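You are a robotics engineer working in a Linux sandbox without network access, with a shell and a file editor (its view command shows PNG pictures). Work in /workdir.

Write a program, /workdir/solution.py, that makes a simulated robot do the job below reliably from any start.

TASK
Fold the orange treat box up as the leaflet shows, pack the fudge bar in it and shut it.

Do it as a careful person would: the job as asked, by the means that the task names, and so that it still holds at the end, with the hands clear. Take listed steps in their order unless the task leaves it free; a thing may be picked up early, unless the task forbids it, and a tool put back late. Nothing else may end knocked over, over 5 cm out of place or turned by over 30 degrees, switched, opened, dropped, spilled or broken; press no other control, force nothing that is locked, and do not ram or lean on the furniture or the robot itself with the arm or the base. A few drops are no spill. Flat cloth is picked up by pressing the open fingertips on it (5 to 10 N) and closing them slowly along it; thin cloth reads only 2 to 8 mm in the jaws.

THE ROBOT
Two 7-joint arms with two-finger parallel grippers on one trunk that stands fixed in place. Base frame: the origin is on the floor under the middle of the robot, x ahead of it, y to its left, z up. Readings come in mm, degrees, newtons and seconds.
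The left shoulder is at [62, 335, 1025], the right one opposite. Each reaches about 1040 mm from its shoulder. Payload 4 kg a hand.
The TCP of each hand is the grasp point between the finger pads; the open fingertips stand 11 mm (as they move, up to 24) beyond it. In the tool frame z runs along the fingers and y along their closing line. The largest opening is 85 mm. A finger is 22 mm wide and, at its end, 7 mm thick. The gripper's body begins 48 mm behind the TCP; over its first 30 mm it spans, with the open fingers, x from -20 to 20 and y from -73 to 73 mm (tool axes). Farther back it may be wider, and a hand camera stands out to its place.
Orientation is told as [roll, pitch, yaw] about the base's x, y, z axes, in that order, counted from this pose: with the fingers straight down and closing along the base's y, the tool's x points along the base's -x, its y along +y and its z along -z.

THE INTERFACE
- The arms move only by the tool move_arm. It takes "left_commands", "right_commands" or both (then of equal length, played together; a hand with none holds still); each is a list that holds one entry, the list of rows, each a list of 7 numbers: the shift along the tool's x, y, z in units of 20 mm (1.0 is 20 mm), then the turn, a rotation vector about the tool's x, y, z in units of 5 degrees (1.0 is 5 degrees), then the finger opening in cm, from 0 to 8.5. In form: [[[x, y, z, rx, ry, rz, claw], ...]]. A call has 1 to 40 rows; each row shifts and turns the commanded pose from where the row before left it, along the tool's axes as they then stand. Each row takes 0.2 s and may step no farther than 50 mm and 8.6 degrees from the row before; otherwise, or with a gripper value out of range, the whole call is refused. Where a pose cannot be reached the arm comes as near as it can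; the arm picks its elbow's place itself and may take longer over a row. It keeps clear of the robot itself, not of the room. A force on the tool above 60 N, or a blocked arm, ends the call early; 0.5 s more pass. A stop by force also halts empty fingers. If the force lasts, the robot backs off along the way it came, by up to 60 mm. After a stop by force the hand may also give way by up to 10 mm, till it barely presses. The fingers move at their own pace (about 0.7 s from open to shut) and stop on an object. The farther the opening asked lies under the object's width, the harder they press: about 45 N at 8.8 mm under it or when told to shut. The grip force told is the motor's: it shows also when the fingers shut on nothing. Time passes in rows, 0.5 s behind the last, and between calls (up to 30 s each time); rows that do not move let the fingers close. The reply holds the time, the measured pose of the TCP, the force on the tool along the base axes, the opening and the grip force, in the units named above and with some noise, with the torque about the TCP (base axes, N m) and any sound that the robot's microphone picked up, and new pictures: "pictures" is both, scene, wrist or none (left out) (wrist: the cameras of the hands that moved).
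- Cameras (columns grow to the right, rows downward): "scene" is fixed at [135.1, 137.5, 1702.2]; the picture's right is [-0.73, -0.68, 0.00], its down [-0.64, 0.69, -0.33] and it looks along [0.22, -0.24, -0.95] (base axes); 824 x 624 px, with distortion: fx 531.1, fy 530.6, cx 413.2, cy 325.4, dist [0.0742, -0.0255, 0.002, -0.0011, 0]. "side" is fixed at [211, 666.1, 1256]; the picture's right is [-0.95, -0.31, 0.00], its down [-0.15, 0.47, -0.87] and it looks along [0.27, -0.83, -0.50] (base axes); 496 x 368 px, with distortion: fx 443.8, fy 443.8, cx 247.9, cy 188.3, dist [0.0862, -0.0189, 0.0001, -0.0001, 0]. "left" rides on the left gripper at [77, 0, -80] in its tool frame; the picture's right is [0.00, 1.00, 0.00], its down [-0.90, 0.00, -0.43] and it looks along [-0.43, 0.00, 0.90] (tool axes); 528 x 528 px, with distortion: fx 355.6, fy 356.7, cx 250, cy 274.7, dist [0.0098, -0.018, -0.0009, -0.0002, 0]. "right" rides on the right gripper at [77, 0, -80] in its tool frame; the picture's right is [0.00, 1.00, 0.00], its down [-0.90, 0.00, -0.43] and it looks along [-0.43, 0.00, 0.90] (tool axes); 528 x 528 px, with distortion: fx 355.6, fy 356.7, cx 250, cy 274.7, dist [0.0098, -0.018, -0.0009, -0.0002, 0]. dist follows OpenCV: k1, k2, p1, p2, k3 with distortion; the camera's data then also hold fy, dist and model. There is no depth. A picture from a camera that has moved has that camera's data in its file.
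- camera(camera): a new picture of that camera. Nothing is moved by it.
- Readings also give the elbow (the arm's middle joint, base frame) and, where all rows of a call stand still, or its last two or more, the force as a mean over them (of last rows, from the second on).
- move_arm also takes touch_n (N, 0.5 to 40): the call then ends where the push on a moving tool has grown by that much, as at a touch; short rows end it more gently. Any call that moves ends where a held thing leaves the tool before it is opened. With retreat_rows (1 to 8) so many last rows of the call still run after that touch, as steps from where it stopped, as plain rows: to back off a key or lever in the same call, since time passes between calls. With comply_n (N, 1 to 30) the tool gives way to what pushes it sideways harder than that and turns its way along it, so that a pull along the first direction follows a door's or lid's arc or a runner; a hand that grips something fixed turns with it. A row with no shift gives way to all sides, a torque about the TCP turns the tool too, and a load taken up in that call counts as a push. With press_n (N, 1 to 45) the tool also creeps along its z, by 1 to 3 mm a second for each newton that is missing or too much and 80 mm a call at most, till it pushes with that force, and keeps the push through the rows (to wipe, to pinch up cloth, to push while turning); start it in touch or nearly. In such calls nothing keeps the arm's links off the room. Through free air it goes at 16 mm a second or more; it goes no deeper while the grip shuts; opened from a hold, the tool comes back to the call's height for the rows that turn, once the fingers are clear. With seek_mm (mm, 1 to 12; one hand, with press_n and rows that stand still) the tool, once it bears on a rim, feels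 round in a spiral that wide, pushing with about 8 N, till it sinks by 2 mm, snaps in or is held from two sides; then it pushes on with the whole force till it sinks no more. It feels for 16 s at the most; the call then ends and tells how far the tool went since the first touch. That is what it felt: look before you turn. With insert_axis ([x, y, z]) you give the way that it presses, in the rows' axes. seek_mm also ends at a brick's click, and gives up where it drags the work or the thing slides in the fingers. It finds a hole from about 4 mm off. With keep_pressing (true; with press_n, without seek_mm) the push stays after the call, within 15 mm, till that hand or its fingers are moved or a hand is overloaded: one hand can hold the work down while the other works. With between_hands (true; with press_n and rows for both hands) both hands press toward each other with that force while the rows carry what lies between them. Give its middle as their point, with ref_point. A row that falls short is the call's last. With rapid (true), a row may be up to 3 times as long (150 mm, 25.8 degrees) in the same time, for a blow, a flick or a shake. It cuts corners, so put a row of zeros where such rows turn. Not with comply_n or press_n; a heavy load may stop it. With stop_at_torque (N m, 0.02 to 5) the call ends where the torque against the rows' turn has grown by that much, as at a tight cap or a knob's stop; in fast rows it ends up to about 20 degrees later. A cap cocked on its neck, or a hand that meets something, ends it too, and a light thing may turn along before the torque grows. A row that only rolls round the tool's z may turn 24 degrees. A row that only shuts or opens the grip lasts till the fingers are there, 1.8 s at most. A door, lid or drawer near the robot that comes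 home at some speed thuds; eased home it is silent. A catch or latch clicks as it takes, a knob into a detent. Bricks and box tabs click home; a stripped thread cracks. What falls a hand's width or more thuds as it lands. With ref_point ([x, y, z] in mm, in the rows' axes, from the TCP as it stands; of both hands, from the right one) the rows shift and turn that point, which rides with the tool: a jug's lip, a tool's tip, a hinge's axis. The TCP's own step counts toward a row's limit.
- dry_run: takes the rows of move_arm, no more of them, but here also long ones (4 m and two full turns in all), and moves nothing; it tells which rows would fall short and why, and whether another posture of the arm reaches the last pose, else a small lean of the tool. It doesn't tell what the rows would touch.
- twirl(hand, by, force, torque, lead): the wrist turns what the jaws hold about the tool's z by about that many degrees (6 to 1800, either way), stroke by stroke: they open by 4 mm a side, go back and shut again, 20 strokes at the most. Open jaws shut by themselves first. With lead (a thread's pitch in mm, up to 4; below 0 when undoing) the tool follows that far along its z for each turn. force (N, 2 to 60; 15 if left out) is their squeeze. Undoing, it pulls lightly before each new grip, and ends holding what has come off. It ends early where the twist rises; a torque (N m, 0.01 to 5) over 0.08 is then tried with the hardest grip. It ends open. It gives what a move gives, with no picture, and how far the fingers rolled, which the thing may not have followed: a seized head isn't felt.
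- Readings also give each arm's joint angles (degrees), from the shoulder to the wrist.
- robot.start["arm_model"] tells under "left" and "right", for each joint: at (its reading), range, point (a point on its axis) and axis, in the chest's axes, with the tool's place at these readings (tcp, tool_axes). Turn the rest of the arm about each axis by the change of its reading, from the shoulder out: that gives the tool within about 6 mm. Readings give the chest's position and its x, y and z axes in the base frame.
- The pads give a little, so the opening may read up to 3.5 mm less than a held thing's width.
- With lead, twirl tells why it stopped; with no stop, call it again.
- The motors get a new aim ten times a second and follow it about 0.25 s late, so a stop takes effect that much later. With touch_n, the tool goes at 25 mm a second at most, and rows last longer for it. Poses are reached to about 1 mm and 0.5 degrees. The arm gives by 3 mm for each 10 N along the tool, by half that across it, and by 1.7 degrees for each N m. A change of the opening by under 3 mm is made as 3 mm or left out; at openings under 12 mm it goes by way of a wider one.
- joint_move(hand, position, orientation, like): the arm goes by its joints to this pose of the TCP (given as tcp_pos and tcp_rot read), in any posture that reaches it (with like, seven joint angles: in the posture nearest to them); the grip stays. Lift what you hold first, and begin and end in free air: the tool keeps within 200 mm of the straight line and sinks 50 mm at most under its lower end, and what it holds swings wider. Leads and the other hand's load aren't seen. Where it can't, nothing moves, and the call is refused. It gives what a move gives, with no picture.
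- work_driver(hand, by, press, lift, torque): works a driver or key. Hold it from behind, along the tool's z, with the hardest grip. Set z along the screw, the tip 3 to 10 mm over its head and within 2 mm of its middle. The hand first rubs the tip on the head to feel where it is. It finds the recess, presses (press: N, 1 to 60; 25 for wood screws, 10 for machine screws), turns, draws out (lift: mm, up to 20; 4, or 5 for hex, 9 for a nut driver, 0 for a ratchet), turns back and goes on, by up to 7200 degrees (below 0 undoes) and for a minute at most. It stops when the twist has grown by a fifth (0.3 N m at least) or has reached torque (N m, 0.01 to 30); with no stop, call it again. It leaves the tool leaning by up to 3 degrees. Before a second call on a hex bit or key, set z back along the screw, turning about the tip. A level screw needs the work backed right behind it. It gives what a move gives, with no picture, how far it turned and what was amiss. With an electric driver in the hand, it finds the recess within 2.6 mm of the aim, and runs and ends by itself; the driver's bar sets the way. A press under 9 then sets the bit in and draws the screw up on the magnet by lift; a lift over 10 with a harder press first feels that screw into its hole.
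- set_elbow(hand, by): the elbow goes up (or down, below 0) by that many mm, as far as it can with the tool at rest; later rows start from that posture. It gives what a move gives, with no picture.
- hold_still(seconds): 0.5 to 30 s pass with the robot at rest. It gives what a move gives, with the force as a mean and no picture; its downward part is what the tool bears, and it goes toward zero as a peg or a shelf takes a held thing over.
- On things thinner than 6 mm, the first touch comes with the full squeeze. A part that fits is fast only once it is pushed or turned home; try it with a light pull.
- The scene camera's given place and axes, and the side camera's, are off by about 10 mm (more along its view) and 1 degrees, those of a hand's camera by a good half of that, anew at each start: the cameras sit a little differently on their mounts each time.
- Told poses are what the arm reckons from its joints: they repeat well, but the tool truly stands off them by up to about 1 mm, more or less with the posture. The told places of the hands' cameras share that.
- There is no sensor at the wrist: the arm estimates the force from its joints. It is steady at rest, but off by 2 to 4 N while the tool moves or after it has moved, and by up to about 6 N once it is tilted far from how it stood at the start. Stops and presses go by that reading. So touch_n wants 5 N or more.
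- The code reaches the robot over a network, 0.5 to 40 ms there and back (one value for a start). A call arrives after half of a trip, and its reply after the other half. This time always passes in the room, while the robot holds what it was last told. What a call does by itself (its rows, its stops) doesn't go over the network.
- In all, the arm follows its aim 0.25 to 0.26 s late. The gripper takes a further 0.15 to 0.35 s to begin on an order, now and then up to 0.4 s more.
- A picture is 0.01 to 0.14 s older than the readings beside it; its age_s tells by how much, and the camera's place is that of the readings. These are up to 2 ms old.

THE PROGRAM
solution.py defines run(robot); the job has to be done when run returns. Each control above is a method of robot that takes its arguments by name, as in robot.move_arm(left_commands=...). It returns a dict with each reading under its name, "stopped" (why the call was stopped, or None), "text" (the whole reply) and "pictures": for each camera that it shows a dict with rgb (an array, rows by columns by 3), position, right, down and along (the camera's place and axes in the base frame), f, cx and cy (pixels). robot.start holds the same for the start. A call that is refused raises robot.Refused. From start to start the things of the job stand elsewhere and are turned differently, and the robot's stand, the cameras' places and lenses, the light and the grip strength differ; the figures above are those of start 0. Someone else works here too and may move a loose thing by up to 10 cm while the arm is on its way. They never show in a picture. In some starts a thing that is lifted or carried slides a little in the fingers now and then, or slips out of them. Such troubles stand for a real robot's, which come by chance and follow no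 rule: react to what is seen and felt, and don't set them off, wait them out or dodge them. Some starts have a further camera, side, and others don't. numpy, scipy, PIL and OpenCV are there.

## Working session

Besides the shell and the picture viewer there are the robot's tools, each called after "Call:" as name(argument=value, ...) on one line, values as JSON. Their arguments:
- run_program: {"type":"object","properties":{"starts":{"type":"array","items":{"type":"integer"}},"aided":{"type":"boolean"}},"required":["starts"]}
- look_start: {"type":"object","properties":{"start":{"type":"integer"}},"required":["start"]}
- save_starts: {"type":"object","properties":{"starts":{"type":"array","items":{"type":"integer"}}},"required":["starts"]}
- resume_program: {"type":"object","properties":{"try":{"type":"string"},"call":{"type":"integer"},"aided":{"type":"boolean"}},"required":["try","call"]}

Start 0 reads:
time: 0.0
left_tcp_pos: [540.8, 54.9, 1078.3]
left_tcp_rot: [0.0, 0.0, 0.0]
left_wrist_force: [0.0, 0.0, 0.0]
left_moment: [0.0, 0.0, 0.0]
left_width: 85.3
left_grasp_force: 0.1
left_joint angles: [22.8, 35.7, -15.5, 51.6, 9.0, 93.6, 145.0]
left_elbow: [288.0, 240.0, 1366.8]
right_tcp_pos: [557.3, -423.3, 984.5]
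right_tcp_rot: [0.0, -0.1, 0.0]
right_wrist_force: [0.0, 0.0, 0.0]
right_moment: [0.0, 0.0, 0.0]
right_width: 85.3
right_grasp_force: 0.1
right_joint angles: [24.6, 41.3, 66.9, 80.1, -37.7, 82.7, -138.6]
right_elbow: [319.9, -221.0, 1337.2]
chest position: [0.0, 0.0, 1024.9]
chest axes: [[1.0, -0.0002, 0.0], [0.0002, 1.0, 0.0], [0.0, 0.0, 1.0]]
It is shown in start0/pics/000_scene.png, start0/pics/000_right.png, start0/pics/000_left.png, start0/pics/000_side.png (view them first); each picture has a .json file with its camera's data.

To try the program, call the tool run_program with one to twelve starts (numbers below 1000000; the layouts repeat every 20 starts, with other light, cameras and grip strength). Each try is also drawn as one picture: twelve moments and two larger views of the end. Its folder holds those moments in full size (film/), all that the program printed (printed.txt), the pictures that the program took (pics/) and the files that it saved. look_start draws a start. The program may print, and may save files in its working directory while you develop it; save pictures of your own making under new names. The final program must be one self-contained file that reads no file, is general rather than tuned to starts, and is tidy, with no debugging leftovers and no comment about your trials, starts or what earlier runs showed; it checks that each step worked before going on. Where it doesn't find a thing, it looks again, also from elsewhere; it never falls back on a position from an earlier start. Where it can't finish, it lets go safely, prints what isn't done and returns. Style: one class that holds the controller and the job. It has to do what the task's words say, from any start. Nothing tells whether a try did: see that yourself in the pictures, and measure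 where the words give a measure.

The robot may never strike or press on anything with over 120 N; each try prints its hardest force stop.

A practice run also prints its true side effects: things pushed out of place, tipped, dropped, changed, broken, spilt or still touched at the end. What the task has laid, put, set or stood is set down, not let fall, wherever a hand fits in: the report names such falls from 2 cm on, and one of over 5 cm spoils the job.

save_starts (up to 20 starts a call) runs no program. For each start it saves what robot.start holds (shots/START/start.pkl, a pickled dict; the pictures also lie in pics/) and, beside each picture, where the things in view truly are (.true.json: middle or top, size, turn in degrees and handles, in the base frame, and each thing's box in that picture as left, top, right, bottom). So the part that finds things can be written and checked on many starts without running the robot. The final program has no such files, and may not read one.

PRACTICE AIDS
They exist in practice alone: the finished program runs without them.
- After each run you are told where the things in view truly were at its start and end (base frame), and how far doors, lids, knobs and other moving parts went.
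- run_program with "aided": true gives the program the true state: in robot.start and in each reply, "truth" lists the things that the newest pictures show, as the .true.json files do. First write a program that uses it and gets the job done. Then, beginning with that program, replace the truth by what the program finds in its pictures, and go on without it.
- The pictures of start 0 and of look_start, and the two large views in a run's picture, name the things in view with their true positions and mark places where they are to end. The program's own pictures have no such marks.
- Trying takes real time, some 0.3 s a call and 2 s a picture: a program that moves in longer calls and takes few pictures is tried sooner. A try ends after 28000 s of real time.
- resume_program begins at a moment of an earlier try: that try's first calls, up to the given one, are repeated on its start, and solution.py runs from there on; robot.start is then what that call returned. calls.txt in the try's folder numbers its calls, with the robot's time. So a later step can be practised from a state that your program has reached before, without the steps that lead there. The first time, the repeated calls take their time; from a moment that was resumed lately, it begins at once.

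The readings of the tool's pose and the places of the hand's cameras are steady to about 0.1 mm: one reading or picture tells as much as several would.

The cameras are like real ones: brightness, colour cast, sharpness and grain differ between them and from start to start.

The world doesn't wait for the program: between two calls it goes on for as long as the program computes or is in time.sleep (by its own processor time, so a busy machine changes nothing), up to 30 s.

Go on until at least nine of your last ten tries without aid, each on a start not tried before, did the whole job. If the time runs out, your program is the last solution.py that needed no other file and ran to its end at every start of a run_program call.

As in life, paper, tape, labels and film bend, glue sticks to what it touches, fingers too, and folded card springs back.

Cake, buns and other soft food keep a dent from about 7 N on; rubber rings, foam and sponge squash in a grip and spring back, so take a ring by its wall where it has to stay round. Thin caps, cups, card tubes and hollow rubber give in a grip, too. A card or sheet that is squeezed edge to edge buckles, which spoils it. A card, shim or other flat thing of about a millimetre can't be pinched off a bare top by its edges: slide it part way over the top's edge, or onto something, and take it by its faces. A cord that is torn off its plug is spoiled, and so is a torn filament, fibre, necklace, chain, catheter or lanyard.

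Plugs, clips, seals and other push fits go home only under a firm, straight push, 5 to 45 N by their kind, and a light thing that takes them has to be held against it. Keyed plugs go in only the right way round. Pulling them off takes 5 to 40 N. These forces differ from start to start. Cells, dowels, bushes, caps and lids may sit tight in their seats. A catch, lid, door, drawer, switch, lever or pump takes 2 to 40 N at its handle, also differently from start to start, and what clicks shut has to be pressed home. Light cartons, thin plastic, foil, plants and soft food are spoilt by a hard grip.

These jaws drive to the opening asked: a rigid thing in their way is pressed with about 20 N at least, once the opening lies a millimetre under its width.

```bash
cd /workdir; ls -laR . | head -50; cat start0/pics/*.json | head -150; nproc; python3 --version; pip list 2>/dev/null
```

```text
.:
total 16
drwxr-xr-x  4 agent agent 4096 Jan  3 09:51 .
drwxr-xr-x 22 root  root  4096 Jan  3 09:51 ..
drwxr-xr-x  2 agent agent 4096 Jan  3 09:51 pics
drwxr-xr-x  3 agent agent 4096 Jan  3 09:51 start0

./pics:
total 8
drwxr-xr-x 2 agent agent 4096 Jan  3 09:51 .
drwxr-xr-x 4 agent agent 4096 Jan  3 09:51 ..

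./start0:
total 12
drwxr-xr-x 3 agent agent 4096 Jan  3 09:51 .
drwxr-xr-x 4 agent agent 4096 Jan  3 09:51 ..
drwxr-xr-x 2 agent agent 4096 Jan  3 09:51 pics

./start0/pics:
total 1692
drwxr-xr-x 2 agent agent   4096 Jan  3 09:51 .
drwxr-xr-x 3 agent agent   4096 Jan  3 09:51 ..
-rw-r--r-- 1 agent agent    272 Jan  1  1970 000_left.json
-rw-r--r-- 1 agent agent 352031 Jan  1  1970 000_left.png
-rw-r--r-- 1 agent agent    273 Jan  1  1970 000_right.json
-rw-r--r-- 1 agent agent 291846 Jan  1  1970 000_right.png
-rw-r--r-- 1 agent agent    275 Jan  1  1970 000_scene.json
-rw-r--r-- 1 agent agent 792615 Jan  1  1970 000_scene.png
-rw-r--r-- 1 agent agent    275 Jan  1  1970 000_side.json
-rw-r--r-- 1 agent agent 265284 Jan  1  1970 000_side.png
{"position": [464.1, 54.7, 1158.7], "right": [-0.0005, 1.0, -0.0001], "down": [0.9027, 0.0004, 0.4304], "along": [0.4304, 0.0001, -0.9027], "f": 355.6, "cx": 250.0, "cy": 274.7, "fy": 356.7, "dist": [0.0098, -0.018, -0.0009, -0.0002, 0], "model": "radial", "age_s": 0.042}{"position": [480.8, -424.1, 1064.7], "right": [-0.0004, 1.0, 0.0003], "down": [0.9025, 0.0002, 0.4307], "along": [0.4307, 0.0004, -0.9025], "f": 355.6, "cx": 250.0, "cy": 274.7, "fy": 356.7, "dist": [0.0098, -0.018, -0.0009, -0.0002, 0], "model": "radial", "age_s": 0.022}{"position": [135.1, 137.5, 1702.2], "right": [-0.7349, -0.6782, 0.0], "down": [-0.6413, 0.6948, -0.3255], "along": [0.2208, -0.2392, -0.9455], "f": 531.1, "cx": 413.2, "cy": 325.4, "fy": 530.6, "dist": [0.0742, -0.0255, 0.002, -0.0011, 0], "model": "radial", "age_s": 0.092}{"position": [211.0, 666.1, 1256.0], "right": [-0.9504, -0.3111, 0.0], "down": [-0.154, 0.4706, -0.8688], "along": [0.2702, -0.8257, -0.4952], "f": 443.8, "cx": 247.9, "cy": 188.3, "fy": 443.8, "dist": [0.0862, -0.0189, 0.0001, -0.0001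, 0], "model": "radial", "age_s": 0.085}2
Python 3.13.15
```

View /workdir/start0/pics/000_scene.png

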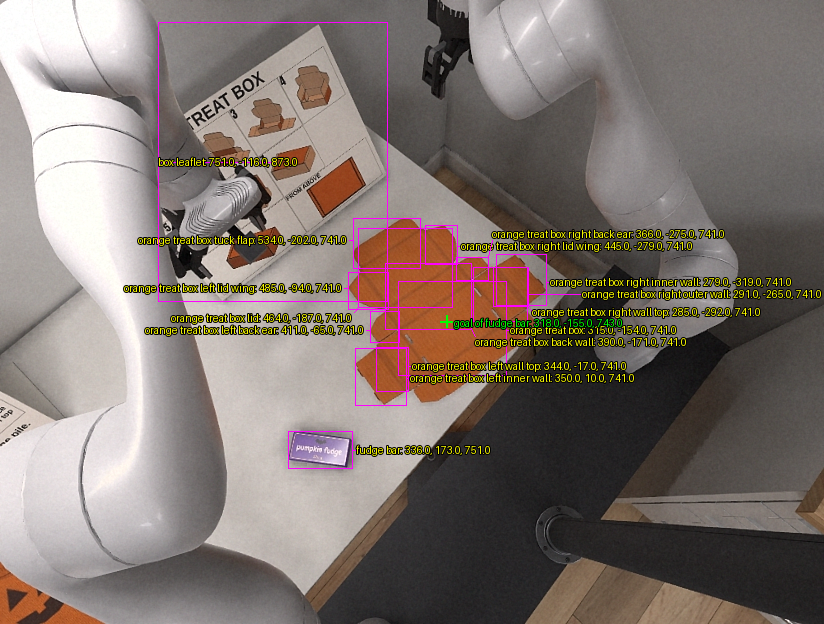

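View /workdir/start0/pics/000_right.png

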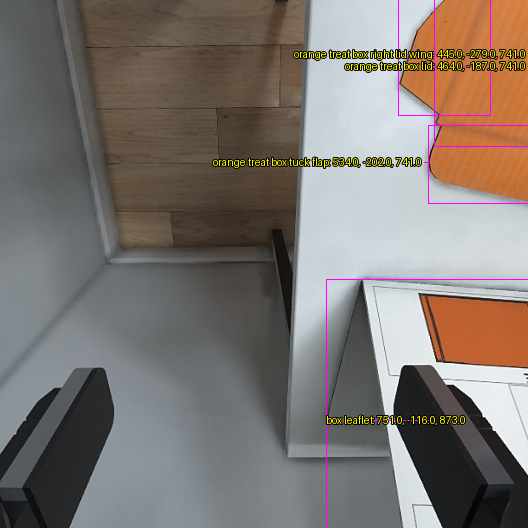

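View /workdir/start0/pics/000_left.png

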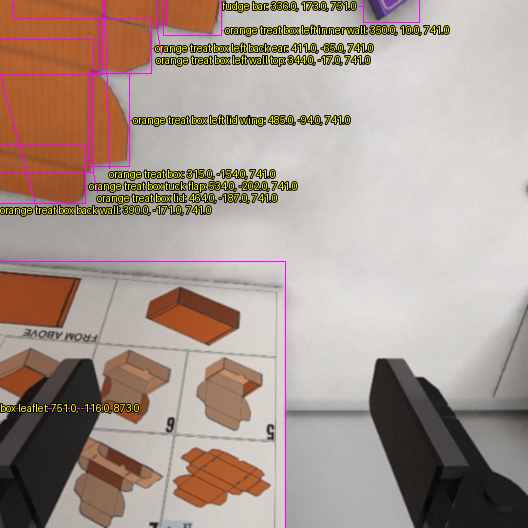

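View /workdir/start0/pics/000_side.png

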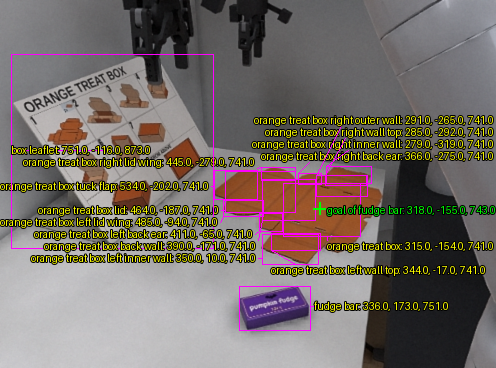

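Call:
save_starts(starts=[0,1,2,3,4,5,6,7,8,9,10,11,12,13,14,15,16,17,18,19])

```text
shots/0: start.pkl, pics/000_scene.true.json, pics/000_right.true.json, pics/000_left.true.json, pics/000_side.true.json
shots/1: start.pkl, pics/000_scene.true.json, pics/000_right.true.json, pics/000_left.true.json, pics/000_side.true.json
shots/2: start.pkl, pics/000_scene.true.json, pics/000_right.true.json, pics/000_left.true.json, pics/000_side.true.json
shots/3: start.pkl, pics/000_scene.true.json, pics/000_right.true.json, pics/000_left.true.json, pics/000_side.true.json
shots/4: start.pkl, pics/000_scene.true.json, pics/000_right.true.json, pics/000_left.true.json, pics/000_side.true.json
shots/5: start.pkl, pics/000_scene.true.json, pics/000_right.true.json, pics/000_left.true.json, pics/000_side.true.json
shots/6: start.pkl, pics/000_scene.true.json, pics/000_right.true.json, pics/000_left.true.json, pics/000_side.true.json
shots/7: start.pkl, pics/000_scene.true.json, pics/000_right.true.json, pics/000_left.true.json, pics/000_side.true.json
shots/8: start.pkl, pics/000_scene.true.json, pics/000_right.true.json, pics/000_left.true.json, pics/000_side.true.json
shots/9: start.pkl, pics/000_scene.true.json, pics/000_right.true.json, pics/000_left.true.json, pics/000_side.true.json
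shots/10: start.pkl, pics/000_scene.true.json, pics/000_right.true.json, pics/000_left.true.json, pics/000_side.true.json
shots/11: start.pkl, pics/000_scene.true.json, pics/000_right.true.json, pics/000_left.true.json, pics/000_side.true.json
shots/12: start.pkl, pics/000_scene.true.json, pics/000_right.true.json, pics/000_left.true.json, pics/000_side.true.json
shots/13: start.pkl, pics/000_scene.true.json, pics/000_right.true.json, pics/000_left.true.json, pics/000_side.true.json
shots/14: start.pkl, pics/000_scene.true.json, pics/000_right.true.json, pics/000_left.true.json, pics/000_side.true.json
shots/15: start.pkl, pics/000_scene.true.json, pics/000_right.true.json, pics/000_left.true.json, pics/000_side.true.json
shots/16: start.pkl, pics/000_scene.true.json, pics/000_right.true.json, pics/000_left.true.json, pics/000_side.true.json
shots/17: start.pkl, pics/000_scene.true.json, pics/000_right.true.json, pics/000_left.true.json, pics/000_side.true.json
shots/18: start.pkl, pics/000_scene.true.json, pics/000_right.true.json, pics/000_left.true.json, pics/000_side.true.json
shots/19: start.pkl, pics/000_scene.true.json, pics/000_right.true.json, pics/000_left.true.json, pics/000_side.true.json
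```

```bash
cd /workdir; ls -R shots/0; cat shots/0/pics/000_scene.true.json; echo; python3 -c "
import pickle
d=pickle.load(open('shots/0/start.pkl','rb'))
for k,v in d.items():
    if k=='pictures':
        for c,p in v.items(): print(c,{a:(b if a!='rgb' else b.shape) for a,b in p.items()})
    else: print(k,':',v)
"; python3 -c "import cv2,scipy,numpy,PIL; print(cv2.__version__,scipy.__version__,numpy.__version__,PIL.__version__)"; python3 -c "import matplotlib"; python3 -c "import mujoco"; free -g
```

```text
shots/0:
pics
start.pkl

shots/0/pics:
000_left.json
000_left.png
000_left.true.json
000_right.json
000_right.png
000_right.true.json
000_scene.json
000_scene.png
000_scene.true.json
000_side.json
000_side.png
000_side.true.json
{"time_s": 0.0, "things": [{"name": "orange treat box", "centre": [315.0, -154.0, 741.0], "size": [176.0, 105.0, 3.0], "yaw": -102.0, "tilt": 0, "foot_top_z": [740.0, 743.0], "box": [398, 281, 506, 375]}, {"name": "fudge bar", "centre": [336.0, 173.0, 751.0], "size": [100.0, 48.0, 22.0], "yaw": -146.0, "tilt": 0, "foot_top_z": [740.0, 762.0], "box": [288, 431, 352, 468]}, {"name": "orange treat box inside", "top": [318.0, -155.0, 743.0], "size": [132.0, 78.0], "yaw": -102.0}, {"name": "orange treat box right lid wing", "centre": [445.0, -279.0, 741.0], "handles": [[453.0, -296.0, 741.0]], "moves": "turns", "axis": [-0.98, 0.21, 0.0], "pivot": [446.0, -261.0, 741.0], "now": 0.0, "shut_open": [90.0, 0.0], "box": [425, 225, 457, 264]}, {"name": "orange treat box tuck flap", "centre": [534.0, -202.0, 741.0], "handles": [[546.0, -205.0, 741.0]], "moves": "turns", "axis": [-0.21, -0.98, 0.0], "pivot": [513.0, -197.0, 741.0], "now": -0.0, "shut_open": [90.0, 0.0], "box": [353, 218, 420, 268]}, {"name": "orange treat box right back ear", "centre":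 [366.0, -275.0, 741.0], "handles": [[358.0, -292.0, 741.0]], "moves": "turns", "axis": [-0.98, 0.21, 0.0], "pivot": [372.0, -254.0, 741.0], "now": 0.0, "shut_open": [90.0, 0.0], "box": [456, 257, 488, 280]}, {"name": "orange treat box lid", "centre": [464.0, -187.0, 741.0], "moves": "turns", "axis": [-0.21, -0.98, 0.0], "pivot": [414.0, -176.0, 741.0], "now": -0.0, "shut_open": [90.0, 0.0], "box": [358, 228, 452, 307]}, {"name": "box leaflet", "centre": [751.0, -116.0, 873.0], "size": [420.0, 193.0, 265.0], "yaw": -96.0, "tilt": 0, "foot_top_z": [740.0, 1005.0], "box": [158, 22, 387, 301]}, {"name": "orange treat box left lid wing", "centre": [485.0, -94.0, 741.0], "handles": [[499.0, -83.0, 741.0]], "moves": "turns", "axis": [0.98, -0.21, 0.0], "pivot": [478.0, -111.0, 741.0], "now": 0.0, "shut_open": [90.0, 0.0], "box": [348, 272, 388, 309]}, {"name": "orange treat box left back ear", "centre": [411.0, -65.0, 741.0], "handles": [[411.0, -47.0, 741.0]], "moves": "turns", "axis": [0.98, -0.21, 0.0], "pivot": [409.0, -88.0, 741.0], "now": 0.0, "shut_open": [90.0, 0.0], "box": [370, 311, 399, 342]}, {"name": "orange treat box right inner wall", "centre": [279.0, -319.0, 741.0], "handles": [[275.0, -334.0, 741.0]], "moves": "turns", "axis": [-0.98, 0.21, 0.0], "pivot": [284.0, -295.0, 741.0], "now": 0.0, "shut_open": [90.0, 0.0], "box": [496, 254, 546, 305]}, {"name": "orange treat box right wall top", "centre": [285.0, -292.0, 741.0], "moves": "turns", "axis": [-0.98, 0.21, 0.0], "pivot": [285.0, -288.0, 741.0], "now": 0.0, "shut_open": [90.0, 0.0], "box": [493, 267, 528, 306]}, {"name": "orange treat box back wall", "centre": [390.0, -171.0, 741.0], "moves": "turns", "axis": [-0.21, -0.98, 0.0], "pivot": [366.0, -165.0, 741.0], "now": -0.0, "shut_open": [90.0, 0.0], "box":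 [385, 263, 471, 329]}, {"name": "orange treat box left inner wall", "centre": [350.0, 10.0, 741.0], "handles": [[354.0, 26.0, 741.0]], "moves": "turns", "axis": [0.98, -0.21, 0.0], "pivot": [345.0, -13.0, 741.0], "now": 0.0, "shut_open": [90.0, 0.0], "box": [355, 348, 406, 405]}, {"name": "orange treat box right outer wall", "centre": [291.0, -265.0, 741.0], "moves": "turns", "axis": [-0.98, 0.21, 0.0], "pivot": [296.0, -240.0, 741.0], "now": -0.0, "shut_open": [90.0, 0.0], "box": [473, 267, 527, 321]}, {"name": "orange treat box left wall top", "centre": [344.0, -17.0, 741.0], "moves": "turns", "axis": [0.98, -0.21, 0.0], "pivot": [344.0, -20.0, 741.0], "now": 0.0, "shut_open": [90.0, 0.0], "box": [376, 347, 408, 391]}]}
stopped : None
text : time: 0.0
left_tcp_pos: [540.8, 54.9, 1078.3]
left_tcp_rot: [0.0, 0.0, 0.0]
left_wrist_force: [0.0, 0.0, 0.0]
left_moment: [0.0, 0.0, 0.0]
left_width: 85.3
left_grasp_force: 0.1
left_joint angles: [22.8, 35.7, -15.5, 51.6, 9.0, 93.6, 145.0]
left_elbow: [288.0, 240.0, 1366.8]
right_tcp_pos: [557.3, -423.3, 984.5]
right_tcp_rot: [0.0, -0.1, 0.0]
right_wrist_force: [0.0, 0.0, 0.0]
right_moment: [0.0, 0.0, 0.0]
right_width: 85.3
right_grasp_force: 0.1
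right_joint angles: [24.6, 41.3, 66.9, 80.1, -37.7, 82.7, -138.6]
right_elbow: [319.9, -221.0, 1337.2]
chest position: [0.0, 0.0, 1024.9]
chest axes: [[1.0, -0.0002, 0.0], [0.0002, 1.0, 0.0], [0.0, 0.0, 1.0]]
time : 0.0
left_tcp_pos : [540.8, 54.9, 1078.3]
left_tcp_rot : [0.0, 0.0, 0.0]
left_wrist_force : [0.0, 0.0, 0.0]
left_moment : [0.0, 0.0, 0.0]
left_width : 85.3
left_grasp_force : 0.1
left_joint angles : [22.8, 35.7, -15.5, 51.6, 9.0, 93.6, 145.0]
left_elbow : [288.0, 240.0, 1366.8]
right_tcp_pos : [557.3, -423.3, 984.5]
right_tcp_rot : [0.0, -0.1, 0.0]
right_wrist_force : [0.0, 0.0, 0.0]
right_moment : [0.0, 0.0, 0.0]
right_width : 85.3
right_grasp_force : 0.1
right_joint angles : [24.6, 41.3, 66.9, 80.1, -37.7, 82.7, -138.6]
right_elbow : [319.9, -221.0, 1337.2]
chest position : [0.0, 0.0, 1024.9]
chest axes : [[1.0, -0.0002, 0.0], [0.0002, 1.0, 0.0], [0.0, 0.0, 1.0]]
scene {'position': array([ 135.1,  137.5, 1702.2]), 'right': array([-0.7349, -0.6782,  0.    ]), 'down': array([-0.6413,  0.6948, -0.3255]), 'along': array([ 0.2208, -0.2392, -0.9455]), 'f': 531.1, 'cx': 413.2, 'cy': 325.4, 'fy': 530.6, 'dist': array([ 0.0742, -0.0255,  0.002 , -0.0011,  0.    ]), 'model': 'radial', 'age_s': 0.092, 'rgb': (624, 824, 3)}
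right {'position': array([ 480.8, -424.1, 1064.7]), 'right': array([-4.e-04,  1.e+00,  3.e-04]), 'down': array([9.025e-01, 2.000e-04, 4.307e-01]), 'along': array([ 4.307e-01,  4.000e-04, -9.025e-01]), 'f': 355.6, 'cx': 250.0, 'cy': 274.7, 'fy': 356.7, 'dist': array([ 0.0098, -0.018 , -0.0009, -0.0002,  0.    ]), 'model': 'radial', 'age_s': 0.022, 'rgb': (528, 528, 3)}
left {'position': array([ 464.1,   54.7, 1158.7]), 'right': array([-5.e-04,  1.e+00, -1.e-04]), 'down': array([9.027e-01, 4.000e-04, 4.304e-01]), 'along': array([ 4.304e-01,  1.000e-04, -9.027e-01]), 'f': 355.6, 'cx': 250.0, 'cy': 274.7, 'fy': 356.7, 'dist': array([ 0.0098, -0.018 , -0.0009, -0.0002,  0.    ]), 'model': 'radial', 'age_s': 0.042, 'rgb': (528, 528, 3)}
side {'position': array([ 211. ,  666.1, 1256. ]), 'right': array([-0.9504, -0.3111,  0.    ]), 'down': array([-0.154 ,  0.4706, -0.8688]), 'along': array([ 0.2702, -0.8257, -0.4952]), 'f': 443.8, 'cx': 247.9, 'cy': 188.3, 'fy': 443.8, 'dist': array([ 0.0862, -0.0189,  0.0001, -0.0001,  0.    ]), 'model': 'radial', 'age_s': 0.085, 'rgb': (368, 496, 3)}
arm_model : {'left': {'at': [22.83, 35.75, -15.55, 51.64, 9.02, 93.56, 145.01], 'range': [[-175.0, 175.0], [-126.0, 126.0], [-175.0, 175.0], [2.0, 145.0], [-175.0, 175.0], [-117.0, 117.0], [-175.0, 175.0]], 'point': [[60.0, 330.0, -128.4], [62.1, 335.0, 0.0], [177.8, 293.1, 170.7], [287.5, 240.3, 342.5], [454.2, 116.0, 356.5], [540.8, 55.2, 363.1], [540.7, 55.0, 195.6]], 'axis': [[0.0, 0.0, -1.0], [0.3879, 0.9217, 0.0], [0.5385, -0.2266, 0.8116], [0.5742, 0.8036, -0.1566], [0.8177, -0.5722, 0.0624], [0.5733, 0.8193, -0.0001], [0.0003, -0.0003, -1.0]], 'slides': [False, False, False, False, False, False, False], 'tcp': [540.8, 55.0, 53.6], 'tool_axes': [[-1.0, -0.0002, -0.0003], [-0.0002, 1.0, -0.0003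], [0.0003, -0.0003, -1.0]]}, 'right': {'at': [24.59, 41.26, 66.92, 80.13, -37.74, 82.73, -138.56], 'range': [[-175.0, 175.0], [-126.0, 126.0], [-175.0, 175.0], [2.0, 145.0], [-175.0, 175.0], [-117.0, 117.0], [-175.0, 175.0]], 'point': [[60.0, -330.0, -128.4], [62.2, -334.9, 0.0], [191.1, -283.0, 158.1], [320.2, -221.1, 312.4], [478.2, -353.8, 282.3], [557.1, -423.2, 269.0], [557.4, -423.1, 101.5]], 'axis': [[0.0, 0.0, 1.0], [-0.4161, 0.9093, 0.0], [-0.5997, -0.2744, -0.7517], [0.4657, 0.6442, -0.6067], [-0.7439, 0.6563, 0.1258], [0.6616, 0.7498, 0.0006], [-0.0009, 0.0, 1.0]], 'slides': [False, False, False, False, False, False, False], 'tcp': [557.5, -423.1, -40.5], 'tool_axes': [[-1.0, -0.0002, -0.0009], [-0.0002, 1.0, 0.0], [0.0009, 0.0, -1.0]]}}
4.12.0 1.16.1 2.3.5 12.3.0
               total        used        free      shared  buff/cache   available
Mem:               3           0           3           0           0           3
Swap:              0           0           0Traceback (most recent call last):
  File "<string>", line 1, in <module>
    import matplotlib
ModuleNotFoundError: No module named 'matplotlib'
```

```bash
cd /workdir; python3 -c "import mujoco; print(mujoco.__version__)"; python3 - <<'E'
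import json,glob,pickle,numpy as np
from PIL import Image
for s in range(20):
    T={}
    for f in glob.glob(f'shots/{s}/pics/*.true.json'):
        for t in json.load(open(f))['things']: T[t['name']]=t
    d=pickle.load(open(f'shots/{s}/start.pkl','rb'))
    print(s,list(d['pictures']),d['left_tcp_pos'],d['right_tcp_pos'],d['chest position'])
    for n,t in T.items():
        if 'moves' not in t: print('    ',n,t.get('centre',t.get('top')),t.get('size'),t.get('yaw'),t.get('foot_top_z'))
ims=[Image.open(f'shots/{s}/pics/000_scene.png') for s in range(20)]
print([i.size for i in ims])
for k in range(4):
    W=Image.new('RGB',(3*660,2*500))
    for j in range(5):
        W.paste(ims[k*5+j].resize((660,500)),((j%3)*660,(j//3)*500))
    W.save(f'/tmp/m{k}.png')
E
```

```text
3.10.0
0 ['scene', 'right', 'left', 'side'] [540.8, 54.9, 1078.3] [557.3, -423.3, 984.5] [0.0, 0.0, 1024.9]
     orange treat box [315.0, -154.0, 741.0] [176.0, 105.0, 3.0] -102.0 [740.0, 743.0]
     fudge bar [336.0, 173.0, 751.0] [100.0, 48.0, 22.0] -146.0 [740.0, 762.0]
     orange treat box inside [318.0, -155.0, 743.0] [132.0, 78.0] -102.0 None
     box leaflet [751.0, -116.0, 873.0] [420.0, 193.0, 265.0] -96.0 [740.0, 1005.0]
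1 ['scene', 'right', 'left', 'side'] [457.9, 292.5, 1019.0] [446.4, -109.6, 1070.4] [-0.1, -0.1, 1024.7]
     orange treat box [427.0, -17.0, 741.0] [176.0, 105.0, 3.0] -173.0 [740.0, 743.0]
     fudge bar [330.0, 290.0, 751.0] [100.0, 48.0, 22.0] 151.0 [740.0, 762.0]
     orange treat box inside [427.0, -21.0, 743.0] [132.0, 78.0] -173.0 None
2 ['scene', 'right', 'left', 'side'] [539.0, 68.2, 1068.7] [443.9, -387.7, 1038.6] [-0.0, -0.1, 1024.8]
     orange treat box [418.0, -176.0, 741.0] [176.0, 105.0, 3.0] -68.0 [740.0, 743.0]
     fudge bar [420.0, 129.0, 751.0] [100.0, 48.0, 22.0] -156.0 [740.0, 762.0]
     orange treat box inside [422.0, -175.0, 743.0] [132.0, 78.0] -68.0 None
3 ['scene', 'right', 'left', 'side'] [522.4, 148.6, 976.1] [447.1, -308.9, 1067.1] [-0.0, 0.1, 1024.5]
     orange treat box [341.0, -127.0, 741.0] [176.0, 105.0, 3.0] -80.0 [740.0, 743.0]
     fudge bar [342.0, 154.0, 751.0] [100.0, 48.0, 22.0] 25.0 [740.0, 762.0]
     orange treat box inside [345.0, -126.0, 743.0] [132.0, 78.0] -80.0 None
4 ['scene', 'right', 'left', 'side'] [448.8, 102.4, 1031.2] [487.8, -393.4, 1026.6] [-0.1, 0.0, 1024.8]
     orange treat box [529.0, -191.0, 741.0] [176.0, 105.0, 3.0] 23.0 [740.0, 743.0]
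     fudge bar [330.0, 88.0, 751.0] [100.0, 48.0, 22.0] -55.0 [740.0, 762.0]
     orange treat box inside [528.0, -187.0, 743.0] [132.0, 78.0] 23.0 None
5 ['scene', 'right', 'left', 'side'] [488.3, 237.9, 1014.1] [486.5, -242.0, 1071.1] [0.1, 0.0, 1024.8]
     orange treat box [442.0, -63.0, 741.0] [176.0, 105.0, 3.0] 150.0 [740.0, 743.0]
     fudge bar [441.0, 186.0, 751.0] [100.0, 48.0, 22.0] -56.0 [740.0, 762.0]
     orange treat box inside [440.0, -66.0, 743.0] [132.0, 78.0] 150.0 None
     orange pumpkin t-shirt [545.0, 510.0, 742.0] None None None
6 ['scene', 'right', 'left', 'side'] [434.7, 149.6, 1081.1] [458.5, -291.0, 1071.0] [-0.0, 0.0, 1024.7]
     orange treat box [465.0, -168.0, 741.0] [176.0, 105.0, 3.0] 22.0 [740.0, 743.0]
     fudge bar [415.0, 212.0, 751.0] [100.0, 48.0, 22.0] 29.0 [740.0, 762.0]
     orange treat box inside [463.0, -164.0, 743.0] [132.0, 78.0] 22.0 None
7 ['scene', 'right', 'left', 'side'] [449.0, 102.2, 1048.6] [495.5, -222.7, 1041.2] [-0.1, 0.1, 1024.8]
     orange treat box [414.0, -85.0, 741.0] [176.0, 105.0, 3.0] -133.0 [740.0, 743.0]
     fudge bar [373.0, 108.0, 751.0] [100.0, 48.0, 22.0] 106.0 [740.0, 762.0]
     orange treat box inside [417.0, -88.0, 743.0] [132.0, 78.0] -133.0 None
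8 ['scene', 'right', 'left', 'side'] [456.0, 59.8, 1007.2] [504.8, -371.6, 979.6] [0.0, -0.1, 1024.9]
     orange treat box [435.0, -151.0, 741.0] [176.0, 105.0, 3.0] 148.0 [740.0, 743.0]
     fudge bar [403.0, 123.0, 751.0] [100.0, 48.0, 22.0] 153.0 [740.0, 762.0]
     orange treat box inside [433.0, -155.0, 743.0] [132.0, 78.0] 148.0 None
9 ['scene', 'right', 'left', 'side'] [497.0, 219.8, 980.4] [515.0, -173.0, 984.0] [-0.1, 0.2, 1024.9]
     orange treat box [502.0, -31.0, 741.0] [176.0, 105.0, 3.0] -20.0 [740.0, 743.0]
     fudge bar [432.0, 211.0, 751.0] [100.0, 48.0, 22.0] -139.0 [740.0, 762.0]
     orange treat box inside [504.0, -27.0, 743.0] [132.0, 78.0] -20.0 None
10 ['scene', 'right', 'left', 'side'] [536.1, 88.4, 999.0] [463.8, -283.6, 1027.6] [-0.1, 0.1, 1024.7]
     orange treat box [423.0, -167.0, 741.0] [176.0, 105.0, 3.0] -113.0 [740.0, 743.0]
     fudge bar [473.0, 133.0, 751.0] [100.0, 48.0, 22.0] -99.0 [740.0, 762.0]
     orange treat box inside [427.0, -169.0, 743.0] [132.0, 78.0] -113.0 None
11 ['scene', 'right', 'left', 'side'] [533.4, 103.0, 1012.1] [506.1, -338.1, 1025.6] [-0.1, 0.1, 1024.7]
     orange treat box [528.0, -183.0, 741.0] [176.0, 105.0, 3.0] 20.0 [740.0, 743.0]
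     fudge bar [494.0, 157.0, 751.0] [100.0, 48.0, 22.0] -50.0 [740.0, 762.0]
     orange treat box inside [527.0, -179.0, 743.0] [132.0, 78.0] 20.0 None
12 ['scene', 'right', 'left', 'side'] [450.7, 91.2, 1059.8] [443.3, -314.1, 1072.0] [-0.1, -0.1, 1025.0]
     orange treat box [522.0, -157.0, 741.0] [176.0, 105.0, 3.0] 160.0 [740.0, 743.0]
     fudge bar [377.0, 115.0, 751.0] [100.0, 48.0, 22.0] -16.0 [740.0, 762.0]
     orange treat box inside [521.0, -161.0, 743.0] [132.0, 78.0] 160.0 None
13 ['scene', 'right', 'left', 'side'] [415.1, 197.1, 1077.5] [512.3, -181.7, 1007.7] [0.0, 0.2, 1024.7]
     orange treat box [379.0, -68.0, 741.0] [176.0, 105.0, 3.0] -106.0 [740.0, 743.0]
     fudge bar [404.0, 180.0, 751.0] [100.0, 48.0, 22.0] 131.0 [740.0, 762.0]
     orange treat box inside [383.0, -69.0, 743.0] [132.0, 78.0] -106.0 None
     box leaflet [805.0, -103.0, 873.0] [420.0, 193.0, 265.0] -94.0 [740.0, 1005.0]
14 ['scene', 'right', 'left', 'side'] [447.2, 105.2, 1038.3] [509.8, -365.4, 990.0] [0.2, -0.1, 1024.9]
     orange treat box [528.0, -181.0, 741.0] [176.0, 105.0, 3.0] -138.0 [740.0, 743.0]
     fudge bar [509.0, 34.0, 751.0] [100.0, 48.0, 22.0] 74.0 [740.0, 762.0]
     orange treat box inside [530.0, -184.0, 743.0] [132.0, 78.0] -138.0 None
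15 ['scene', 'right', 'left', 'side'] [529.4, 123.7, 1001.4] [496.6, -422.1, 997.8] [0.0, -0.2, 1024.8]
     orange treat box [505.0, -191.0, 741.0] [176.0, 105.0, 3.0] -60.0 [740.0, 743.0]
     fudge bar [626.0, 51.0, 751.0] [100.0, 48.0, 22.0] 37.0 [740.0, 762.0]
     orange treat box inside [508.0, -189.0, 743.0] [132.0, 78.0] -60.0 None
16 ['scene', 'right', 'left', 'side'] [459.2, 18.4, 977.2] [494.2, -416.4, 989.5] [-0.0, -0.1, 1024.8]
     orange treat box [420.0, -231.0, 741.0] [176.0, 105.0, 3.0] -105.0 [740.0, 743.0]
     fudge bar [494.0, 78.0, 751.0] [100.0, 48.0, 22.0] 147.0 [740.0, 762.0]
     orange treat box inside [424.0, -232.0, 743.0] [132.0, 78.0] -105.0 None
17 ['scene', 'right', 'left', 'side'] [523.6, 143.4, 1008.7] [498.1, -380.3, 994.5] [0.1, -0.1, 1024.8]
     orange treat box [388.0, -152.0, 741.0] [176.0, 105.0, 3.0] -115.0 [740.0, 743.0]
     fudge bar [362.0, 124.0, 751.0] [100.0, 48.0, 22.0] -52.0 [740.0, 762.0]
     orange treat box inside [392.0, -154.0, 743.0] [132.0, 78.0] -115.0 None
18 ['scene', 'right', 'left', 'side'] [440.4, 131.3, 1046.9] [454.1, -298.5, 1065.0] [-0.0, -0.1, 1024.6]
     orange treat box [502.0, -103.0, 741.0] [176.0, 105.0, 3.0] -156.0 [740.0, 743.0]
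     fudge bar [429.0, 62.0, 751.0] [100.0, 48.0, 22.0] 164.0 [740.0, 762.0]
     orange treat box inside [503.0, -107.0, 743.0] [132.0, 78.0] -156.0 None
19 ['scene', 'right', 'left', 'side'] [529.0, 124.9, 1010.5] [476.5, -408.1, 1024.1] [-0.0, -0.0, 1024.8]
     orange treat box [438.0, -155.0, 741.0] [176.0, 105.0, 3.0] -63.0 [740.0, 743.0]
     fudge bar [450.0, 88.0, 751.0] [100.0, 48.0, 22.0] 68.0 [740.0, 762.0]
     orange treat box inside [442.0, -153.0, 743.0] [132.0, 78.0] -63.0 None
[(824, 624), (824, 624), (824, 624), (824, 624), (824, 624), (824, 624), (824, 624), (824, 624), (824, 624), (824, 624), (824, 624), (824, 624), (824, 624), (824, 624), (824, 624), (824, 624), (824, 624), (824, 624), (824, 624), (824, 624)]
```

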